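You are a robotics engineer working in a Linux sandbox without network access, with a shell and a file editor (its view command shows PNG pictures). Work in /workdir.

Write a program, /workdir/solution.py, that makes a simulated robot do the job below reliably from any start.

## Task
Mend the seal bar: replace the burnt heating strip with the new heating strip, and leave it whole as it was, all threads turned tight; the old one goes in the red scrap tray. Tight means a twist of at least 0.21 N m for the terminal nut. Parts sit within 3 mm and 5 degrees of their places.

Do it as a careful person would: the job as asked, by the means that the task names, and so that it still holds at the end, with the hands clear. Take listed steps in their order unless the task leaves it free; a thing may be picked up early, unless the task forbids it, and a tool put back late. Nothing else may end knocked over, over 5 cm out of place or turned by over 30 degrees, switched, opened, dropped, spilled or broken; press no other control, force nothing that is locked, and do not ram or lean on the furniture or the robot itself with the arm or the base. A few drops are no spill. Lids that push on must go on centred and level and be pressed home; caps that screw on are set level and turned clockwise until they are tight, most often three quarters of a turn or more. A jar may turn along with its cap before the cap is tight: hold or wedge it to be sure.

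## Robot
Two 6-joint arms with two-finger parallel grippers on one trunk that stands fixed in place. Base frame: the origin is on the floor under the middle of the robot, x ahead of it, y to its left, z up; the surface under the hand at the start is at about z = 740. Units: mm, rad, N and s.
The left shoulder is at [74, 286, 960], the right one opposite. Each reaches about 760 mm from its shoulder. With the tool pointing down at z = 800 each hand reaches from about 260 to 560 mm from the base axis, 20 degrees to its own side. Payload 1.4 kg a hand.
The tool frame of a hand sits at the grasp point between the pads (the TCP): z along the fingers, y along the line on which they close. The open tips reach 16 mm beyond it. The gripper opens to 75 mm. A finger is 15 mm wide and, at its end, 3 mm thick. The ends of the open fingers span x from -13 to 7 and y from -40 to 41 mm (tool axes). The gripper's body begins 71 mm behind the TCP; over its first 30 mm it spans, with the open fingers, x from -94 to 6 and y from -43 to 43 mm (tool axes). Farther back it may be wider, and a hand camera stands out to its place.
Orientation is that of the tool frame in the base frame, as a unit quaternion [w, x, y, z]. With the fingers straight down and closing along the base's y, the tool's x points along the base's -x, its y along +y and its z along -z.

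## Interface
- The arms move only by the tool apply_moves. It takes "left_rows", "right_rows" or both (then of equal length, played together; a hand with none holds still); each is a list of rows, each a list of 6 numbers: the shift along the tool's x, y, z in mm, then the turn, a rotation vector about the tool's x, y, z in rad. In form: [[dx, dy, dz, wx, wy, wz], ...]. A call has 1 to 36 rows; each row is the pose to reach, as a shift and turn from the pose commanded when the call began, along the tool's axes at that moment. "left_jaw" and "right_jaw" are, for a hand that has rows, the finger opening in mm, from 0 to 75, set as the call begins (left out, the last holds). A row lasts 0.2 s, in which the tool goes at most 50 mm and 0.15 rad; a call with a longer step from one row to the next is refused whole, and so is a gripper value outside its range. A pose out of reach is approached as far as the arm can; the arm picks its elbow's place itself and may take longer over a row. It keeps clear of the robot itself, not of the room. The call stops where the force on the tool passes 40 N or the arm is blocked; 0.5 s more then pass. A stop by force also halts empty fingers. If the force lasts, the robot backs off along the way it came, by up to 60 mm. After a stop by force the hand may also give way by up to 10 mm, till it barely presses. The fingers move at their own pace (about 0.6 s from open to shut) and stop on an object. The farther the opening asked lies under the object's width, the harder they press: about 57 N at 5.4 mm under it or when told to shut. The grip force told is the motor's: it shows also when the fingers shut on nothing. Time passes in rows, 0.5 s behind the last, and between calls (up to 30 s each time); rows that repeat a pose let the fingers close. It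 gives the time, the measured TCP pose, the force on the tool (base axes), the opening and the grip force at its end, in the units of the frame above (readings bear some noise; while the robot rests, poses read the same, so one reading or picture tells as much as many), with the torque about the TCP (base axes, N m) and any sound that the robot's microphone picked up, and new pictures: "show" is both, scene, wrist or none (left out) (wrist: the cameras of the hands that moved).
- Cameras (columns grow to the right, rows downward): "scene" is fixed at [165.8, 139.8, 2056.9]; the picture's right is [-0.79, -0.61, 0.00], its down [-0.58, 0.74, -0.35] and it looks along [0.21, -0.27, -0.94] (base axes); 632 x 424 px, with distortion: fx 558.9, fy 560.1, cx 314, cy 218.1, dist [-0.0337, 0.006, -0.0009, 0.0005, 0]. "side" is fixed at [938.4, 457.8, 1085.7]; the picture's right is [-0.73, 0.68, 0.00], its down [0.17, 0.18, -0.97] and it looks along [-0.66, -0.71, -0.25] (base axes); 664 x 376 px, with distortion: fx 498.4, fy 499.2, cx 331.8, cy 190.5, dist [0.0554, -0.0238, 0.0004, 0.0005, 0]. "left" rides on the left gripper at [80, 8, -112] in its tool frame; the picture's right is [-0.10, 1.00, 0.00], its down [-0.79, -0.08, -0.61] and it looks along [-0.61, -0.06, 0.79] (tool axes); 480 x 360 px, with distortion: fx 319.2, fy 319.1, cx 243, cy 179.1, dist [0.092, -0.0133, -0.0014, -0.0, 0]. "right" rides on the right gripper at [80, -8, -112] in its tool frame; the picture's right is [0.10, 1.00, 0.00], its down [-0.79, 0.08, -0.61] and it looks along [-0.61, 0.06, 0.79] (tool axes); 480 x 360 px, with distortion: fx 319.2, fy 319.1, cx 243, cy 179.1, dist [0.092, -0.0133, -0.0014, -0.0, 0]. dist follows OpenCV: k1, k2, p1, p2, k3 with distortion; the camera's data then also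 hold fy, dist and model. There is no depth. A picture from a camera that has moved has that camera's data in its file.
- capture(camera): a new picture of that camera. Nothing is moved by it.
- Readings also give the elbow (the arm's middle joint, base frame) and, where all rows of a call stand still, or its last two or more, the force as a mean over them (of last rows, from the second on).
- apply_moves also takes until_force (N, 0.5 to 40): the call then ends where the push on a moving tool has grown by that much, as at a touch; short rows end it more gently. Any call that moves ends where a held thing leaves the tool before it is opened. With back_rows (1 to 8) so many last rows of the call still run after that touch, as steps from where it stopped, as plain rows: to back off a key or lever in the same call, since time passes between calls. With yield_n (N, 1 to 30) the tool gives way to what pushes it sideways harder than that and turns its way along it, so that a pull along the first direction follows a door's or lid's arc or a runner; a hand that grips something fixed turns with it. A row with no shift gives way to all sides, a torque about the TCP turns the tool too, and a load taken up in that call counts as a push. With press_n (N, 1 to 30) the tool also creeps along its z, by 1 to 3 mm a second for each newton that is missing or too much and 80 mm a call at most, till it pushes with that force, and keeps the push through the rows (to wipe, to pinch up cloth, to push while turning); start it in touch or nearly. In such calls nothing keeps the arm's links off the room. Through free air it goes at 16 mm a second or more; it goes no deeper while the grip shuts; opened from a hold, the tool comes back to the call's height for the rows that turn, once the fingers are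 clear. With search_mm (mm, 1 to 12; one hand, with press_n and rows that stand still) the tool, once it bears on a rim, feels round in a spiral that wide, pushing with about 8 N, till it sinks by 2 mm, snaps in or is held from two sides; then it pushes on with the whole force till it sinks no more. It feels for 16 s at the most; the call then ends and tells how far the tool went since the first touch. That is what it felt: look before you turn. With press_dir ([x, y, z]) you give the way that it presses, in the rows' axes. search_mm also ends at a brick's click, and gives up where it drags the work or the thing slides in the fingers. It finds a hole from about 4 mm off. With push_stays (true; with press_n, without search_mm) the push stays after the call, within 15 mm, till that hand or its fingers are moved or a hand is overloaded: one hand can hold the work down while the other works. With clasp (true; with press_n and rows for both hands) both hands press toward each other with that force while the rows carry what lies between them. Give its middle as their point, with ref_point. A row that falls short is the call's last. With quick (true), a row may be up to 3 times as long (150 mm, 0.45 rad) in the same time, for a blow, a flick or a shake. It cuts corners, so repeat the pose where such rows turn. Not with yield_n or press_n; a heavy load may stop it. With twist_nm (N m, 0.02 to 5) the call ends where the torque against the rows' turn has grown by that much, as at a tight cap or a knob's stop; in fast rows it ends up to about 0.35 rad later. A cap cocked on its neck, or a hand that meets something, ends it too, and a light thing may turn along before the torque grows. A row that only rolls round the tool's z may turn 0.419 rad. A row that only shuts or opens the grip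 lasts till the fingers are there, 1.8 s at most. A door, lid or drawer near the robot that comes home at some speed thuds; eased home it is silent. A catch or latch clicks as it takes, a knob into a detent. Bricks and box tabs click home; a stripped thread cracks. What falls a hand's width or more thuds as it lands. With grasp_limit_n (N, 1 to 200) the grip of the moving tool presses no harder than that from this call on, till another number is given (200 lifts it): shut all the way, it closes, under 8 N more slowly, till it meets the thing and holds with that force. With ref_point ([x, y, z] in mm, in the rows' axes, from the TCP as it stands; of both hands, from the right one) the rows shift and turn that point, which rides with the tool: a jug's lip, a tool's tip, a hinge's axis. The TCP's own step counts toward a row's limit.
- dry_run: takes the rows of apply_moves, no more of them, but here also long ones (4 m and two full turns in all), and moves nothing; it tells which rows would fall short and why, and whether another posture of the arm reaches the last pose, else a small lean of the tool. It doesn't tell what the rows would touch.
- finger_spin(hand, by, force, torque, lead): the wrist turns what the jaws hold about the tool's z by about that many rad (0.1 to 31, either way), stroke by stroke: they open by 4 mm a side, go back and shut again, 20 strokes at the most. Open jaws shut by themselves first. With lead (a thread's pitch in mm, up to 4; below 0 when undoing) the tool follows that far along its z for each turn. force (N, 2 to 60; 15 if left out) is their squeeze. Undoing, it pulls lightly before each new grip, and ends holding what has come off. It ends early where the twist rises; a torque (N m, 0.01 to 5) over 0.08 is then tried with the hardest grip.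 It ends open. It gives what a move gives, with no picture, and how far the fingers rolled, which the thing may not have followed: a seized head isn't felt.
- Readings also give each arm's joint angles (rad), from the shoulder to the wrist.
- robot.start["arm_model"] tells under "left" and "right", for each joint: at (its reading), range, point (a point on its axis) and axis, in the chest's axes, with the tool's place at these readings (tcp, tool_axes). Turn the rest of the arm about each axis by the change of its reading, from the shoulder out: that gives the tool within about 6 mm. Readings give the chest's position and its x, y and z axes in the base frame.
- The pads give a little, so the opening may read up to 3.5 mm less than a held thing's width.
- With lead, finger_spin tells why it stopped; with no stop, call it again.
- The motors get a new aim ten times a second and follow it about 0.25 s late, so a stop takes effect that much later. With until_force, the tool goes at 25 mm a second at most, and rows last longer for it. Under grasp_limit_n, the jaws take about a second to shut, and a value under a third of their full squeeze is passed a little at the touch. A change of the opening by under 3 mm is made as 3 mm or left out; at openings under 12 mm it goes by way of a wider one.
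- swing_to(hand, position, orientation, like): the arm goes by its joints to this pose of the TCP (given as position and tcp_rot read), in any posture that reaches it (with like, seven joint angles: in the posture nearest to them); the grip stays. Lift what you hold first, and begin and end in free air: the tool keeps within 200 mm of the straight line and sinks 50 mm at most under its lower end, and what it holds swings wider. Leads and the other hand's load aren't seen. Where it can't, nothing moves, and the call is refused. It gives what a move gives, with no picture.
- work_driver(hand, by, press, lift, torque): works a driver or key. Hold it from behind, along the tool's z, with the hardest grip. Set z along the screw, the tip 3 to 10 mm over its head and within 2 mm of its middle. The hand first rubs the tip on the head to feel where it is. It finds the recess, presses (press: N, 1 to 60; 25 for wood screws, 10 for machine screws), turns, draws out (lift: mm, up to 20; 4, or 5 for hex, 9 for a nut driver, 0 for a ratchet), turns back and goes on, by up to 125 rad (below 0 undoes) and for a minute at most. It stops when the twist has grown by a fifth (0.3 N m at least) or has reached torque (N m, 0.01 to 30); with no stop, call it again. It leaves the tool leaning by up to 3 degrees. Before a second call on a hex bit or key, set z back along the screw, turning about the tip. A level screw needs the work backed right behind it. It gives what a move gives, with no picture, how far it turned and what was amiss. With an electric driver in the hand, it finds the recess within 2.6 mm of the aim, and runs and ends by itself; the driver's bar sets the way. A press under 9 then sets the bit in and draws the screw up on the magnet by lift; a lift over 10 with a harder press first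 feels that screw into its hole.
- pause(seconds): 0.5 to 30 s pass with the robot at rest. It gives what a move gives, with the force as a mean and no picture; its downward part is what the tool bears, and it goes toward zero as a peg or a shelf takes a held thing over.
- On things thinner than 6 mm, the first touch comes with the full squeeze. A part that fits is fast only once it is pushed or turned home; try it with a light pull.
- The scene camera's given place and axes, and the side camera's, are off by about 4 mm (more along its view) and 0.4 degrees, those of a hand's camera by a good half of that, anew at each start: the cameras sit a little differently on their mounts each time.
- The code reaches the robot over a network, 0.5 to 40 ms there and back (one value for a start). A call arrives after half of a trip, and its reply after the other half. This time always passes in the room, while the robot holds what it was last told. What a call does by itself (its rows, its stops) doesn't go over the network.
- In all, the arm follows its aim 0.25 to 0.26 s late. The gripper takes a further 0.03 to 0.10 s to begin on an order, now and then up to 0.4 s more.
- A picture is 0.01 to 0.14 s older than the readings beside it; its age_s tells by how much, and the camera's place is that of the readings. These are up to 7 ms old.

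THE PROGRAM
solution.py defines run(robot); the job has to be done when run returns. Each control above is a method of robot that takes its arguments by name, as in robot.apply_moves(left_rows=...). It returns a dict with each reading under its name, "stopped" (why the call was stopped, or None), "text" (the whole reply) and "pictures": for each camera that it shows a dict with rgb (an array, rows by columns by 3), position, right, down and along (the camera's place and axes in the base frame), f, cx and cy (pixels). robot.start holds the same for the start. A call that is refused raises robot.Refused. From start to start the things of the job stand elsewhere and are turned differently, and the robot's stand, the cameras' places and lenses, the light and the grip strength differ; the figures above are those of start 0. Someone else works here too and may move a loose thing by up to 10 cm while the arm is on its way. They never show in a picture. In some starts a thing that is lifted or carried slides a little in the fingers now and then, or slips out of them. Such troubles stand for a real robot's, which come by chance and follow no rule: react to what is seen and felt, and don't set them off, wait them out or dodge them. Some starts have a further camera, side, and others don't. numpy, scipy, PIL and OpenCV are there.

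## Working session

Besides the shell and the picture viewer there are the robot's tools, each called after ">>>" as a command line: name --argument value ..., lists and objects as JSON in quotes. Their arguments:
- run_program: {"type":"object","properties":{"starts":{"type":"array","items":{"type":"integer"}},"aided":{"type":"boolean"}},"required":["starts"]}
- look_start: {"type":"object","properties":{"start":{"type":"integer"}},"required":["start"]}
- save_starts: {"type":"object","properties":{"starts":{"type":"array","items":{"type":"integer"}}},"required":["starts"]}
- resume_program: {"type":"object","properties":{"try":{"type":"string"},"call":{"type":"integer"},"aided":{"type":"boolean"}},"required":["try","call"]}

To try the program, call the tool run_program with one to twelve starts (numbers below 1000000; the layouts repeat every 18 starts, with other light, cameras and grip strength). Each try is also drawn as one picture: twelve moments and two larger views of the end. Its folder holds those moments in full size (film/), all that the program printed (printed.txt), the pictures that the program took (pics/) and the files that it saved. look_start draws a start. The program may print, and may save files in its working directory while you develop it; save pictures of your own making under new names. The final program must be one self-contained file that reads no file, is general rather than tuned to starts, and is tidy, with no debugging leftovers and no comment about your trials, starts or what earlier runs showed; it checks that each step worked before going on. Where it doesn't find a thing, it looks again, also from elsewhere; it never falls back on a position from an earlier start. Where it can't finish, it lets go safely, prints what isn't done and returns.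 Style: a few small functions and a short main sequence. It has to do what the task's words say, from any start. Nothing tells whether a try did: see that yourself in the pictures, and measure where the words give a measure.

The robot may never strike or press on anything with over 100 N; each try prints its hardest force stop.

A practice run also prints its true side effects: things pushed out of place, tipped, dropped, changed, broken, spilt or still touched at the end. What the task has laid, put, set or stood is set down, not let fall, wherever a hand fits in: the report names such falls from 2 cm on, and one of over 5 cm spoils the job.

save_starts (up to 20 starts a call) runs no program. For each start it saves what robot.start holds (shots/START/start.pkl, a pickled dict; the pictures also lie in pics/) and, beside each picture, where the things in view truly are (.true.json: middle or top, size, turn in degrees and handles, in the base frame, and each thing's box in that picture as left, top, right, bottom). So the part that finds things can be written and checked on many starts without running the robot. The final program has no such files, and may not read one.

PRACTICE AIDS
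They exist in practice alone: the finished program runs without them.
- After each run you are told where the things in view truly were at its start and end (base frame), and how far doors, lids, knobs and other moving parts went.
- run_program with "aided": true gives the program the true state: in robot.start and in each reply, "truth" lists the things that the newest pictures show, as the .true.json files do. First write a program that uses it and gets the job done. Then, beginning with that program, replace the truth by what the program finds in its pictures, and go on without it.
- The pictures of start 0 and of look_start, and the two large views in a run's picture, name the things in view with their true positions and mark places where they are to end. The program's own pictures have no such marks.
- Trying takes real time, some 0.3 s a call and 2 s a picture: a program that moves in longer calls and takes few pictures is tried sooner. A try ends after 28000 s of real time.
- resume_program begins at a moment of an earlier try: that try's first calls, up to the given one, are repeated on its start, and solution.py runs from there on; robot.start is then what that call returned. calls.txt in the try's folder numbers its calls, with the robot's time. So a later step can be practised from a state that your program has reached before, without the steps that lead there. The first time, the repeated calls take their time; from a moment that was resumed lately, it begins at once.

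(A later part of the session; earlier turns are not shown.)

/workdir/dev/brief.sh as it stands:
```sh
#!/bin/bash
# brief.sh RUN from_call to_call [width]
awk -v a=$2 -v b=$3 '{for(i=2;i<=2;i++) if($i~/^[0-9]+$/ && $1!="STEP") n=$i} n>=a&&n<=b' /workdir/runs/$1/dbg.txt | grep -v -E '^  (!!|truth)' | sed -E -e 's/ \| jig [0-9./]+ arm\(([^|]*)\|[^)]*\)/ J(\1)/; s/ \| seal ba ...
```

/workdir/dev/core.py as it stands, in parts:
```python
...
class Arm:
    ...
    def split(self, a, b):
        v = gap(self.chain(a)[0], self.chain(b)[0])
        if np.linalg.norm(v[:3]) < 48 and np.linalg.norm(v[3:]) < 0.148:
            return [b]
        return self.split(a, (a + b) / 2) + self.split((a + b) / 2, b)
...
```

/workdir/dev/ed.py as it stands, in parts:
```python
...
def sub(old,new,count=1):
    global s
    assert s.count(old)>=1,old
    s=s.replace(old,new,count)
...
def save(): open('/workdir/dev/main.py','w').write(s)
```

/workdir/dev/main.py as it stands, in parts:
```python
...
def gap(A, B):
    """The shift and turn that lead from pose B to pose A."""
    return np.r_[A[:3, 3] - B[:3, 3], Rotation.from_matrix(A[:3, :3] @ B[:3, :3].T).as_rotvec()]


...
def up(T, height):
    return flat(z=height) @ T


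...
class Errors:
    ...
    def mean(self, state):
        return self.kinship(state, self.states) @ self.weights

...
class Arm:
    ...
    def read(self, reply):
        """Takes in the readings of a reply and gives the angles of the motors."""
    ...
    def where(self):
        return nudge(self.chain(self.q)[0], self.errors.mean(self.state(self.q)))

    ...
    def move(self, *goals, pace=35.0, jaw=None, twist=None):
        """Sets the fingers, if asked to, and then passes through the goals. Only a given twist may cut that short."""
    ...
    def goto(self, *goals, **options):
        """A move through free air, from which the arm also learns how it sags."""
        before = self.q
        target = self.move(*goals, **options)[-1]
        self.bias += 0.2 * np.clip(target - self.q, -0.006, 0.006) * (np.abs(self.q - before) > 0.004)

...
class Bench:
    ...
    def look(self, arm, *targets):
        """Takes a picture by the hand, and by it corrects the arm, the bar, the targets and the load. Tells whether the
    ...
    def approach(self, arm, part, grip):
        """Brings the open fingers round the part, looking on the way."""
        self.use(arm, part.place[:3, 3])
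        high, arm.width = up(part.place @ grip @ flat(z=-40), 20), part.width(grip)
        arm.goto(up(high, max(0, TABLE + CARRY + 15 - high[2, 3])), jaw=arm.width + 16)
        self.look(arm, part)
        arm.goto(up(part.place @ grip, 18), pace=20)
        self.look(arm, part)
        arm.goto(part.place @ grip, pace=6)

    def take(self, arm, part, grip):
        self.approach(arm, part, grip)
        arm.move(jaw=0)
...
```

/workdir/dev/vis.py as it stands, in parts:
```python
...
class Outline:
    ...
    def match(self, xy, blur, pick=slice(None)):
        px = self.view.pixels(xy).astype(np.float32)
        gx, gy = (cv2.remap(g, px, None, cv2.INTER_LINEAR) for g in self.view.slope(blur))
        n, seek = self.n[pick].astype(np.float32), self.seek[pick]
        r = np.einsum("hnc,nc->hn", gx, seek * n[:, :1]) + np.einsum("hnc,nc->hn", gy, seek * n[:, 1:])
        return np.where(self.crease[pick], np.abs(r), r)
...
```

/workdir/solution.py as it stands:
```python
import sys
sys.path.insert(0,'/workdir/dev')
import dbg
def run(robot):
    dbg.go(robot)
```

View /workdir/view/m1.jpg

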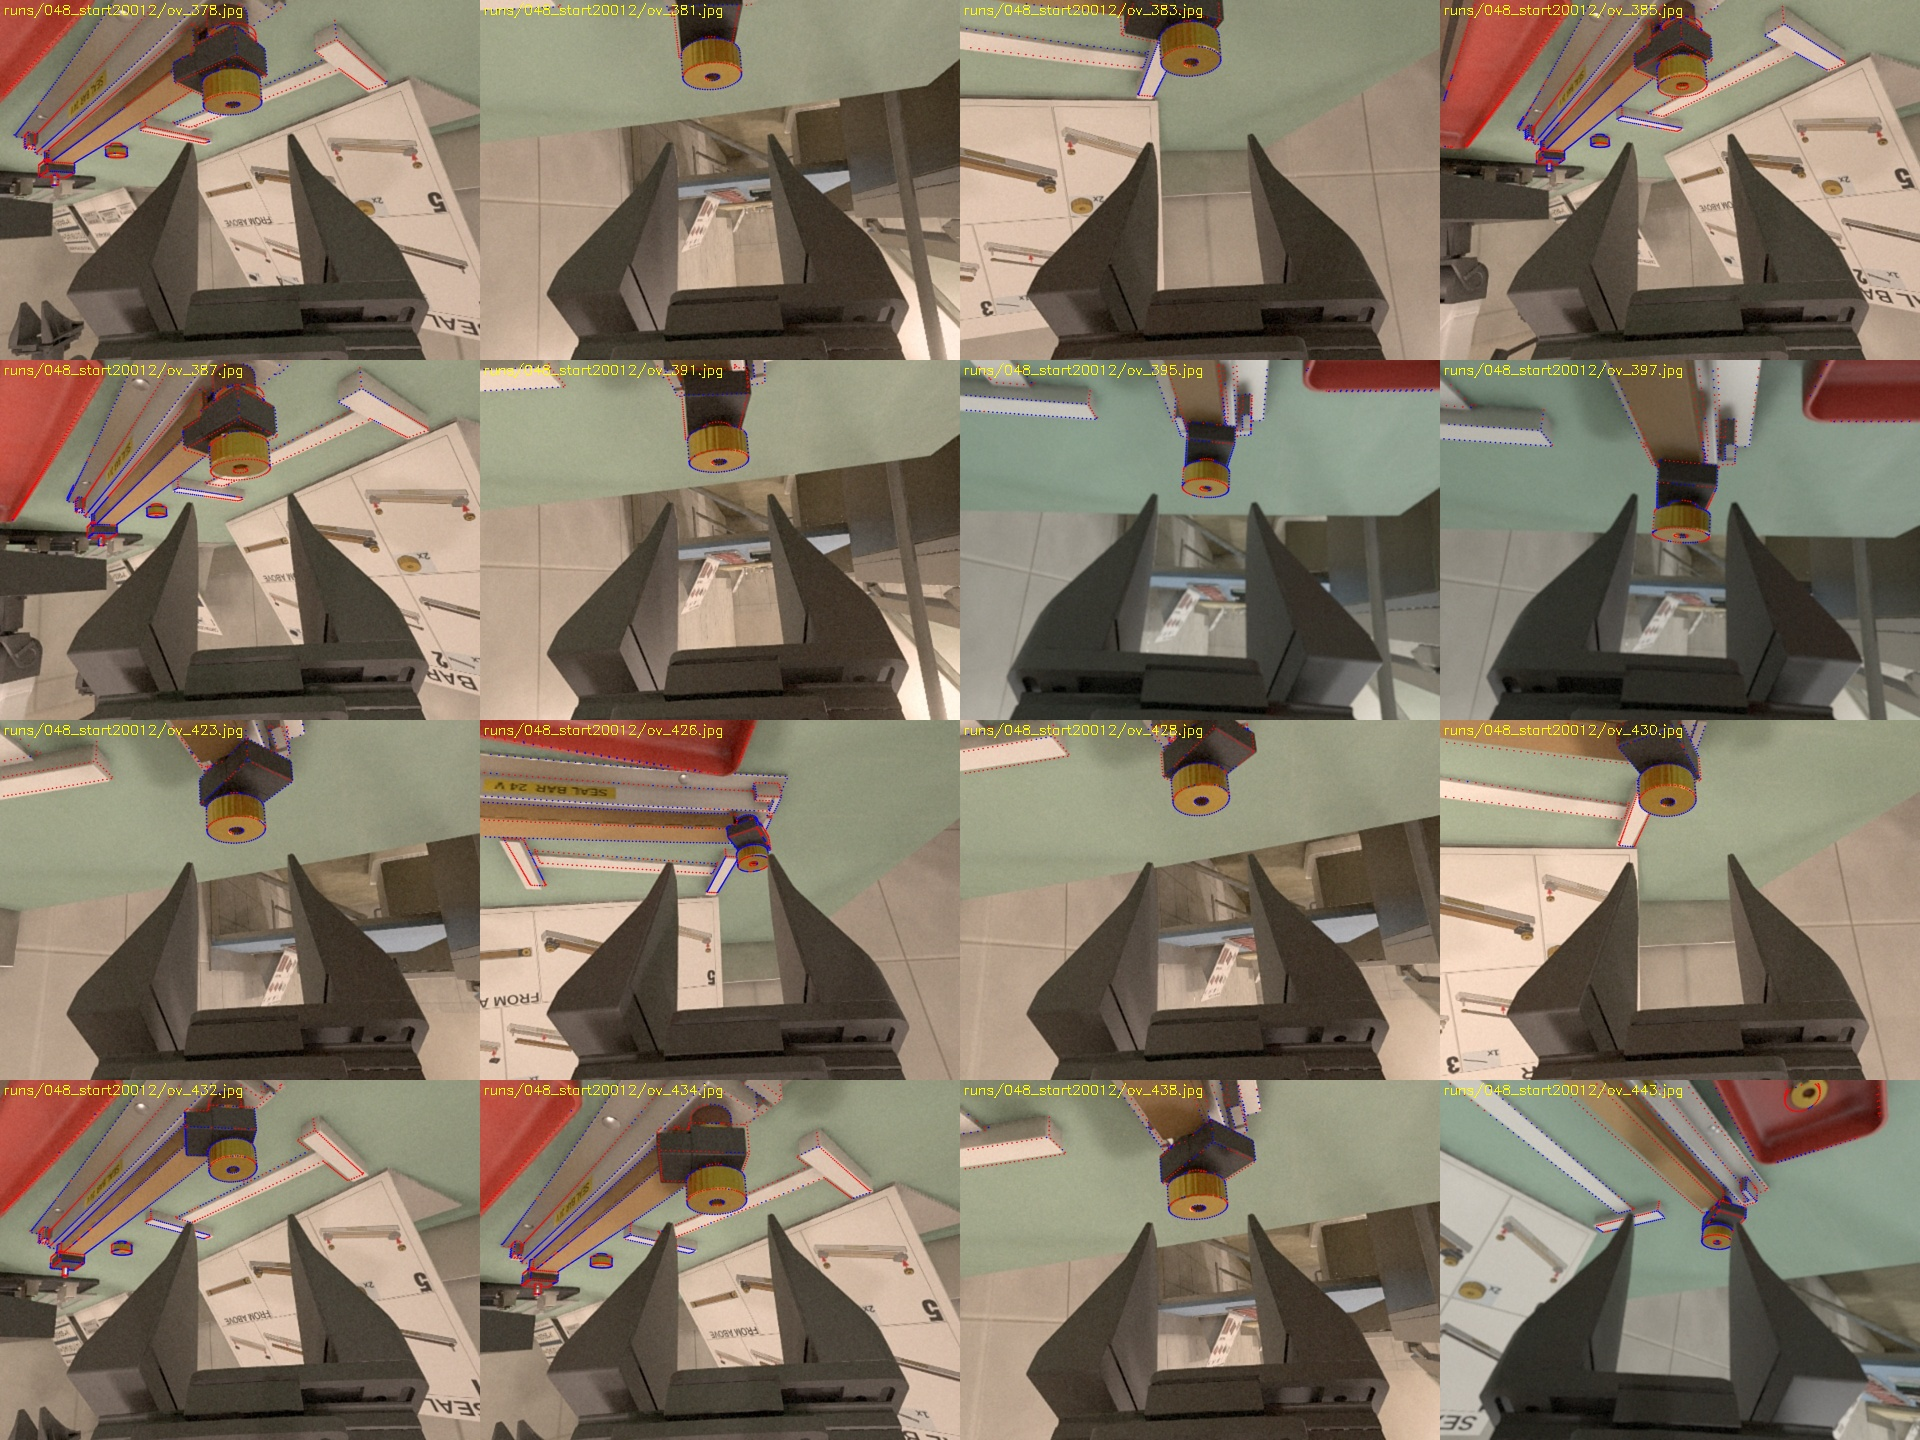

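```bash
cd /workdir; dev/brief.sh 048_start20012 326 425 120 | grep -E "move|face" | head -60; grep -E "^ *(41[3-7]|43[5-6]) " runs/048_start20012/calls.txt | cut -c1-300
```

```text
 move 335 l (-1.0 1.4 -2.6|0.4 0.3 -0.1) F [ 5.6 -4.7 0.5] M 0.03 jaw 43.8
 face left lean 45 19
 move 336 l (1.1 2.0 -4.8|0.5 -0.5 -0.4) F [-8.3 0.5 0.6] M 0.06 jaw 26.9
 move 337 l (0.3 -1.4 0.9|-0.4 0.0 -0.5) F [-5.7 5. 0.8] M -0.06 jaw 39.8
 move 338 l (1.2 0.9 -0.2|0.1 -0.4 0) F [-9.5 1.3 -0.5] M 0.06 jaw 26.1
 move 339 l (0.4 -1.3 1.5|-0.5 -0.2 -0.4) F [-5.7 5. 0. ] M 0.00 jaw 40.2
 move 340 l (1.2 1.0 1.0|0.1 -0.6 0.1) F [-2.9 -0.5 -0.9] M 0.08 jaw 26.9
 move 341 l (-0.2 -1.1 1.8|-0.5 -0.1 -0.2) F [-6.2 5. 0.1] M -0.02 jaw 39.8
 move 342 l (0.7 0.7 0.8|0.0 -0.3 -0.1) F [-8.6 0.6 -0.2] M 0.11 jaw 26.4
 move 343 l (0.4 -1.8 1.2|-0.5 -0.1 -0) F [-5.2 5.2 0.3] M -0.04 jaw 40.3
 move 344 l (0.9 0.7 0.5|-0.1 -0.5 0.2) F [-8.5 1.7 -0.4] M 0.09 jaw 26.6
 move 345 l (0.4 -2.0 1.7|-0.4 0.0 -0.3) F [-6.3 5.7 -0.4] M -0.03 jaw 39.5
 move 346 l (0.6 0.8 0.8|0.1 -0.1 0.1) F [-9.2 1.3 0.1] M 0.09 jaw 26.7
 move 347 l (0.3 -1.6 1.9|-0.4 -0.1 -0.2) F [-5.3 6.3 1.2] M -0.04 jaw 39.7
 move 348 l (1.3 1.4 -0.5|0.3 -0.6 0) F [-9.1 0.7 -0.2] M 0.06 jaw 26.1
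 move 349 l (0.3 -1.1 2.1|-0.6 -0.3 -0.2) F [-6.3 6.3 0.3] M -0.06 jaw 40.2
 move 350 l (0.9 1.3 -0.6|0.2 -0.4 0.3) F [-9.7 1.4 -0.8] M 0.07 jaw 26.9
 move 351 l (0.2 -1.4 1.5|-0.4 -0.1 -0.3) F [-6.8 6.9 0. ] M -0.05 jaw 39.8
 move 352 l (1.0 0.7 -0.8|0.0 -0.2 0.3) F [-9.5 1.9 -1.2] M 0.09 jaw 26.2
 move 353 l (0.2 -2.0 1.7|-0.5 -0.0 -0.1) F [-5.5 5.7 0. ] M -0.08 jaw 40.3
 move 354 l (1.4 1.1 -0.5|0.2 -0.5 0.1) F [-7.4 0.9 0. ] M 0.07 jaw 26.7
 move 355 l (0.3 -0.8 2.0|-0.2 -0.1 0) F [-8.3 6.8 0.2] M -0.07 jaw 39.7
 move 356 l (0.7 1.1 -0.7|0.1 -0.4 0) F [-9.1 1.3 -0.2] M 0.08 jaw 26.7
 move 357 l (0.3 -1.8 1.8|-0.2 -0.2 -0.2) F [-7. 6.2 0.5] M -0.07 jaw 39.7
 move 358 l (1.1 0.9 -0.9|0.1 -0.5 -0.3) F [-9.5 1.8 0.3] M 0.07 jaw 26.2
 move 359 l (0.1 -1.8 1.8|-0.5 -0.1 -0.3) F [-5.9 6.4 -0.2] M -0.06 jaw 40.2
 move 360 l (1.0 1.9 -0.1|0.4 -0.6 0.2) F [-7.8 -0.5 -2. ] M 0.06 jaw 26.9
 move 361 l (-0.3 -1.1 2.1|-0.4 -0.1 -0.3) F [-5.2 5.9 -0.4] M -0.05 jaw 39.8
 move 362 l (1.0 1.2 -0.4|0.3 -0.3 -0.3) F [-7.9 0.4 -0.3] M 0.09 jaw 26.2
 move 363 l (0.8 -1.5 1.5|-0.3 -0.3 -0.2) F [-2.2 2.3 0. ] M -0.05 jaw 40.2
 move 364 l (1.2 1.4 -1.1|0.3 -0.4 0.1) F [-9.1 1.6 -0.5] M 0.06 jaw 26.7
 move 365 l (0.1 -1.9 0.9|-0.4 -0.0 -0.2) F [-6.3 5.1 0. ] M -0.04 jaw 39.7
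 move 366 l (-5.1 -1.4 0.4|0.4 0.0 36.8) F [ 0.7 -0.2 1.3] M -0.07 jaw 26.6
 move 379 l F [ 0.3 -0.7 -2.3] M -0.03 jaw 44.2
 move 388 l (-0.7 -0.2 0.9|-0.2 -0.2 0.3) F [-2.3 0.6 1.2] M -0.03 jaw 44.2
 face left lean 45 19
 move 389 l (-0.7 -0.4 1.7|-0.1 0.1 0.1) F [-6. 6.4 0.8] M -0.09 jaw 25.9
 move 398 r (-2.1 -0.7 -3.9|-0.4 0.4 0.6) F [-0.5 0.1 2. ] M 0.01 jaw 42.1
 move 414 l (-1.2 1.2 -6.0|0.2 0.6 -0.1) F [ 3.1 -1.8 1.2] M 0.01 jaw 44.0
 face left lean 38 18
 move 415 l (-0.5 -1.2 -8.5|0.9 -0.0 0.7) F [ 5.1 -0.2 2.5] M -0.02 jaw 26.2
 move 416 l (-1.5 -0.6 -2.2|0.2 0.4 -0.2) F [-8. 5.7 0. ] M -0.03 jaw 40.2
 move 417 l (-6.6 -13.0 -0.0|0.9 0.4 126.6) F [-5.7 6. -0.9] M -0.30 jaw 26.1
 move 424 l F [ 0.3 0. -1.5] M -0.01 jaw 44.2
413 1015.2 s capture
414 1018.1 s apply_moves
415 1025.2 s apply_moves
416 1029.8 s apply_moves
417 1031.1 s apply_moves
435 1059.1 s apply_moves
436 1063.3 s apply_moves
```

```bash
cd /workdir; cat > dev/t75.py <<'X'
import re,sys,glob
import numpy as np
for d in sorted(glob.glob('runs/04[478]_start*')):
    out=[];k=None;cur=None
    for l in open(d+'/dbg.txt'):
        if l.startswith('STEP'): k=int(l.split()[1]);cur=None
        m=re.match(r'\s+face (\w+) lean (\d+) (\d+)',l)
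        if m: cur=[k,m.group(1)[0]+m.group(2)+'/'+m.group(3),[],[],''];out.append(cur)
        if 'look' in l and cur and (cur[2] or cur[3]): done=cur;cur=None
        if 'has turned' in l: out[-1][4]='TURNED'
        m=re.match(r'\s+move \d+ \w \((\S+) (\S+) (\S+)\|(\S+) (\S+) (\S+)\).*jaw (\S+)',l)
        if m and cur and abs(float(m.group(6)))<4: cur[2 if float(m.group(7))<30 else 3].append(float(m.group(3)))
    print(d[5:].replace('_start',':'),' | '.join('%d %s %s/%s %s'%(c[0],c[1],'%.1f'%min(c[2]) if c[2] else '-','%.1f'%min(c[3]) if c[3] else '-',c[4]) for c in out if c[0]>10))
X
python dev/t75.py
```

```text
044:140 12 l38/19 -3.7/-1.9 TURNED | 12 l38/19 -6.7/-  | 12 l38/19 -/-2.0 TURNED | 12 l30/17 -6.4/-  | 12 l38/19 -/-  | 14 r0/19 -0.3/-0.6 
044:141 12 r45/15 -3.8/-1.5  | 14 r0/19 0.9/0.8 
044:142 12 r12/19 -0.1/-1.1  | 14 r0/19 -0.8/-1.0 
044:143 12 r30/19 0.5/-0.8  | 14 r0/19 0.3/-0.4 
044:144 12 r38/19 -2.1/-1.0  | 14 r0/19 -0.3/-0.5 
044:145 12 l38/18 -2.2/-1.8  | 14 r0/19 -0.5/-1.0 
044:147 
044:149 12 r0/19 0.5/-0.5  | 14 l0/19 -2.9/-2.3 
044:150 12 r45/9 -2.2/-2.5 TURNED | 12 r45/9 -3.1/-2.0  | 12 r45/9 0.5/-1.4  | 14 r0/19 -0.4/-0.6 
044:154 12 r0/19 0.6/-1.3  | 14 l0/19 -2.4/-1.3 
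044:156 12 r12/19 0.3/-0.8 TURNED | 12 r12/19 -4.0/-  | 12 r12/19 -/-  | 14 l12/19 -4.2/-2.1 TURNED | 14 l12/19 1.6/-  | 14 l12/19 -4.5/1.4 
044:157 12 r38/17 -0.9/-0.9  | 14 r0/19 -1.4/-1.4 
047:10110 12 r12/19 0.2/-0.6  | 14 l22/19 -2.7/-0.4 
047:11211 12 r45/15 -0.9/-2.0  | 14 r0/19 -0.5/-1.2 
047:1201 12 r38/17 -2.7/-1.3  | 14 r0/19 -0.8/-0.6 
047:12312 12 r38/19 0.3/-0.6  | 14 r0/19 -0.0/-0.2 
047:2302 12 r12/19 -1.1/-1.9  | 14 r0/19 -0.4/-1.0 
047:3403 12 l45/19 -2.0/-1.0  | 14 r0/19 -1.6/-1.5 TURNED | 14 r0/19 0.5/-  | 14 r0/19 -/-0.5 
047:4504 12 r22/19 -0.3/-1.4  | 14 r0/19 -1.0/-1.4 
047:5605 12 r22/19 -1.3/-1.5  | 14 r0/19 -1.6/-1.4 
047:6706 12 r0/19 0.8/-0.7  | 14 l0/19 -2.3/-0.8 
047:7807 12 r38/17 -2.3/-1.8  | 14 r0/19 0.1/-0.3 
047:8908 12 r12/19 -0.4/-1.5  | 14 r0/19 -0.0/-0.8 
047:9009 12 r12/19 -3.3/-2.1  | 14 r0/19 -1.2/-1.3 TURNED | 14 r0/19 -0.3/-  | 14 r0/19 -/0.8 TURNED | 14 r0/19 0.4/-  | 14 r0/19 -/- 
048:20000 
048:20003 12 r0/19 0.8/-0.5  | 14 l0/19 -2.8/-2.4 
048:20004 12 r45/9 -2.0/-2.7  | 14 r0/19 -1.4/-1.2 
048:20006 12 l45/17 -2.0/-1.6  | 14 r0/19 -0.7/-0.6 
048:20009 12 l45/19 -0.9/0.1 TURNED | 12 l45/19 -0.4/-  | 12 l38/19 -/-  | 14 r0/19 -0.2/-0.6 
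048:20012 12 l45/19 -4.8/0.9 TURNED | 12 l45/19 1.7/-  | 12 l38/18 -8.5/-2.2 TURNED | 12 l38/17 -6.0/-  | 12 l38/19 -/-  | 14 r0/19 -1.5/-2.5 
048:22 12 r22/19 -0.4/-0.6 TURNED | 12 r22/19 -0.1/-  | 12 r22/19 -0.7/-0.1  | 14 r0/19 -1.0/-1.2 
048:31014 12 r38/19 0.3/-1.3  | 14 r0/19 -1.8/-1.9 
048:40 12 r22/19 -2.1/-0.6  | 14 r0/19 -0.5/-0.8 
048:42015 12 r22/19 -0.4/-0.7  | 14 r0/19 -0.4/-0.3 
048:53016 12 r45/11 -4.9/-2.4  | 14 r0/19 0.3/0.1 TURNED | 14 r0/19 -0.9/-  | 14 r0/19 -/- 
048:64017 12 r12/19 -1.4/-1.2  | 14 r0/19 -0.2/-0.3 
```

```bash
cd /workdir; cat > dev/t76.py <<'X'
import re,sys,glob
import numpy as np
allz={'l':[],'r':[]}
for d in sorted(glob.glob('runs/%s_start*'%(sys.argv[1] if len(sys.argv)>1 else '04[478]'))):
    out=[];k=None;prev=''
    for l in open(d+'/dbg.txt'):
        if l.startswith('STEP'): k=int(l.split()[1])
        m=re.match(r'\s+move \d+ (\w) \((\S+) (\S+) (\S+)\|(\S+) (\S+) (\S+)\).*jaw (\S+)',prev)
        f=re.match(r'\s+face (\w+) lean (\d+) (\d+)',l)
        if m and f:
            out.append('%d%s%s:%s'%(k,m.group(1),f.group(2),m.group(4)));allz[m.group(1)].append([float(m.group(i)) for i in (2,3,4)]+[int(f.group(2))])
        prev=l
    print(d[5:].replace('_start',':'),' '.join(out))
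for s,v in allz.items():
    v=np.array(v)
    for lo,hi in((0,13),(13,35),(35,50)):
        w=v[(v[:,3]>=lo)&(v[:,3]<hi)]
        if len(w): print(s,lo,len(w),w[:,:3].mean(0).round(1),w[:,:3].std(0).round(1),w[:,2].min())
X
python dev/t76.py; ls -la runs/*/log.pkl | tail -20
```

```text
044:140 1l45:-2.0 2r0:-1.5 12l38:-2.3 12l38:-6.8 12l38:-0.3 12l30:-2.0 12l38:-1.1 14r0:-0.6
044:141 1r45:-2.1 2r0:-0.3 12r45:-2.2 14r0:0.8
044:142 1r12:-0.6 2r0:0.2 12r12:-1.1 14r0:0.6
044:143 1r22:0.1 2r0:-0.0 12r30:-0.5 14r0:-0.4
044:144 1r38:-3.7 2r0:-0.1 12r38:-3.2 14r0:-0.4
044:145 1l38:-3.2 2r0:-0.2 12l38:-0.7 14r0:-0.2
044:147 1r12:1.5 2r0:-0.7
044:149 1r0:-0.9 2l0:-0.9 12r0:1.3 14l0:-1.8
044:150 1r45:-2.4 2r0:-0.5 12r45:-5.1 12r45:-2.2 12r45:0.1 14r0:-0.1
044:154 1r0:0.1 1r0:-1.1 2l0:0.1 12r0:0.6 14l0:-1.1
044:156 1r12:-2.1 2l22:-2.5 12r12:-1.9 12r12:-2.6 12r12:-0.9 14l12:4.8 14l12:0.7 14l12:-0.7
044:157 1r38:-5.2 2r0:-0.2 12r38:0.1 14r0:-0.6
047:10110 1r12:-0.5 2l22:-1.2 12r12:-0.2 14l22:0.8
047:11211 1r45:-0.4 2r0:0.1 12r45:-0.8 14r0:-0.6
047:1201 1r38:-2.1 2r0:0.3 12r38:-3.6 14r0:-0.9
047:12312 1r38:-2.0 2r0:0.2 12r38:-1.0 14r0:0.8
047:2302 1r12:-2.4 2r0:-1.8 12r12:-0.1 14r0:-0.0
047:3403 1l38:-1.8 2r0:-1.0 12l45:0.6 14r0:-1.1 14r0:-0.5 14r0:-0.0
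047:4504 1r22:-3.7 2r0:0.9 12r22:-1.6 14r0:-0.9
047:5605 1r22:-2.6 2r0:0.6 12r22:0.3 14r0:-1.4
047:6706 1r0:0.2 2l0:-0.9 12r0:-0.6 14l0:-0.2
047:7807 1r38:-2.6 2r0:-0.1 12r38:-4.0 14r0:0.5
047:8908 1r12:-1.6 2r0:0.2 12r12:0.1 14r0:-0.8
047:9009 1r12:-2.0 2r0:-0.2 12r12:0.2 14r0:0.3 14r0:-0.7 14r0:-0.3 14r0:0.2 14r0:-0.1
048:20000 1r22:-0.3 2r0:-0.5
048:20003 1r0:0.5 2l0:0.2 12r0:-1.1 14l0:-1.8
048:20004 1r45:3.9 2r0:0.3 12r45:0.4 14r0:0.7
048:20006 1l45:-3.0 2r0:-1.6 12l45:0.2 14r0:-0.2
048:20009 1l38:-2.2 2r0:-0.4 12l45:-1.7 12l45:-1.9 12l38:1.7 14r0:-0.5
048:20012 1l38:-1.5 2r0:-0.5 12l45:-2.6 12l45:0.9 12l38:-6.0 12l38:-7.4 12l38:-2.7 14r0:-3.2
048:22 1r22:-4.0 2r0:0.5 12r22:-0.1 12r22:0.4 12r22:-0.2 14r0:0.4
048:31014 1r38:-0.5 2r0:0.9 12r38:-1.5 14r0:-0.7
048:40 1r22:-1.8 2r0:0.5 12r22:-2.0 14r0:-1.1
048:42015 1r12:0.7 2r0:0.4 12r22:-0.3 14r0:-1.0
048:53016 1r45:-3.0 2r0:-0.3 12r45:-5.5 14r0:1.5 14r0:0.5 14r0:-1.4
048:64017 1r12:-1.8 2r0:-0.0 12r12:-0.7 14r0:0.1
l 0 11 [-0.1  0.1 -0.1] [1.7 0.8 1.7] -1.8
l 13 4 [-0.4 -0.2 -1.2] [1.  0.4 1.3] -2.5
l 35 21 [-0.9  0.3 -2.1] [0.6 0.7 2.3] -7.4
r 0 93 [-0.2 -0.1 -0.4] [0.9 0.7 0.9] -3.2
r 13 14 [-0.4  0.  -1.2] [0.7 1.  1.4] -4.0
r 35 24 [-0.5 -0.4 -2. ] [1.  0.9 2.1] -5.5
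-rw-r--r-- 1 agent agent  3440214 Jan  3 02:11 runs/033_start67/log.pkl
-rw-r--r-- 1 agent agent 21752314 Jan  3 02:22 runs/033_start70/log.pkl
-rw-r--r-- 1 agent agent 22132481 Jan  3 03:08 runs/034_start66/log.pkl
-rw-r--r-- 1 agent agent 19994464 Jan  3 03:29 runs/035_start56/log.pkl
-rw-r--r-- 1 agent agent  7176287 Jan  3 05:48 runs/036_start62/log.pkl
-rw-r--r-- 1 agent agent  9316817 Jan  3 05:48 runs/036_start65/log.pkl
-rw-r--r-- 1 agent agent  9322198 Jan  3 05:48 runs/036_start67/log.pkl
-rw-r--r-- 1 agent agent  9311634 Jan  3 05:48 runs/036_start68/log.pkl
-rw-r--r-- 1 agent agent 26368446 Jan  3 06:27 runs/037_start65/log.pkl
-rw-r--r-- 1 agent agent 34156308 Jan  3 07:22 runs/038_start12/log.pkl
-rw-r--r-- 1 agent agent 23515674 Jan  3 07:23 runs/038_start5/log.pkl
-rw-r--r-- 1 agent agent  7366024 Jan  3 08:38 runs/040_start114/log.pkl
-rw-r--r-- 1 agent agent 24759390 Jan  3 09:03 runs/041_start0/log.pkl
-rw-r--r-- 1 agent agent 28038283 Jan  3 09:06 runs/041_start1/log.pkl
-rw-r--r-- 1 agent agent 19222491 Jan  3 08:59 runs/041_start10/log.pkl
-rw-r--r-- 1 agent agent 22201692 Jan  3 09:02 runs/041_start114/log.pkl
-rw-r--r-- 1 agent agent 17148025 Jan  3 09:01 runs/041_start3/log.pkl
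-rw-r--r-- 1 agent agent 32017177 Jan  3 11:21 runs/043_start131/log.pkl
-rw-r--r-- 1 agent agent 22786300 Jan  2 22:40 runs/c1/log.pkl
-rw-r--r-- 1 agent agent 22785692 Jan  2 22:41 runs/replay/log.pkl
```

```bash
cd /workdir/dev; cp main.py main_048.py; cat ed.py; python - <<'X'
from ed import *
sub('''        self.look(arm, part)
        arm.goto(part.place @ grip, pace=6)
''','''        self.look(arm, part)
        goal = part.place @ grip
        arm.goto(goal, pace=6)
        sag = gap(goal, arm.where())[2]
        if sag > 3:    # a stretched arm may come to rest too low
            arm.move(up(goal, 18), up(goal, sag - 1.5), pace=6)
''')
save()
X
awk 'length>128{print FILENAME":"FNR": "length}' main.py; cp main.py ../solution.py; python -c "import ast;ast.parse(open('/workdir/solution.py').read())"
```

```text
"tiny editing helpers for main.py"
s=open('/workdir/dev/main.py').read()
def sub(old,new,count=1):
    global s
    assert s.count(old)>=1,old
    s=s.replace(old,new,count)
def between(a,b,new):
    global s
    i=s.index(a);j=s.index(b,i) if b else len(s)
    s=s[:i]+new+s[j:]
def save(): open('/workdir/dev/main.py','w').write(s)
main.py:488: 130
```

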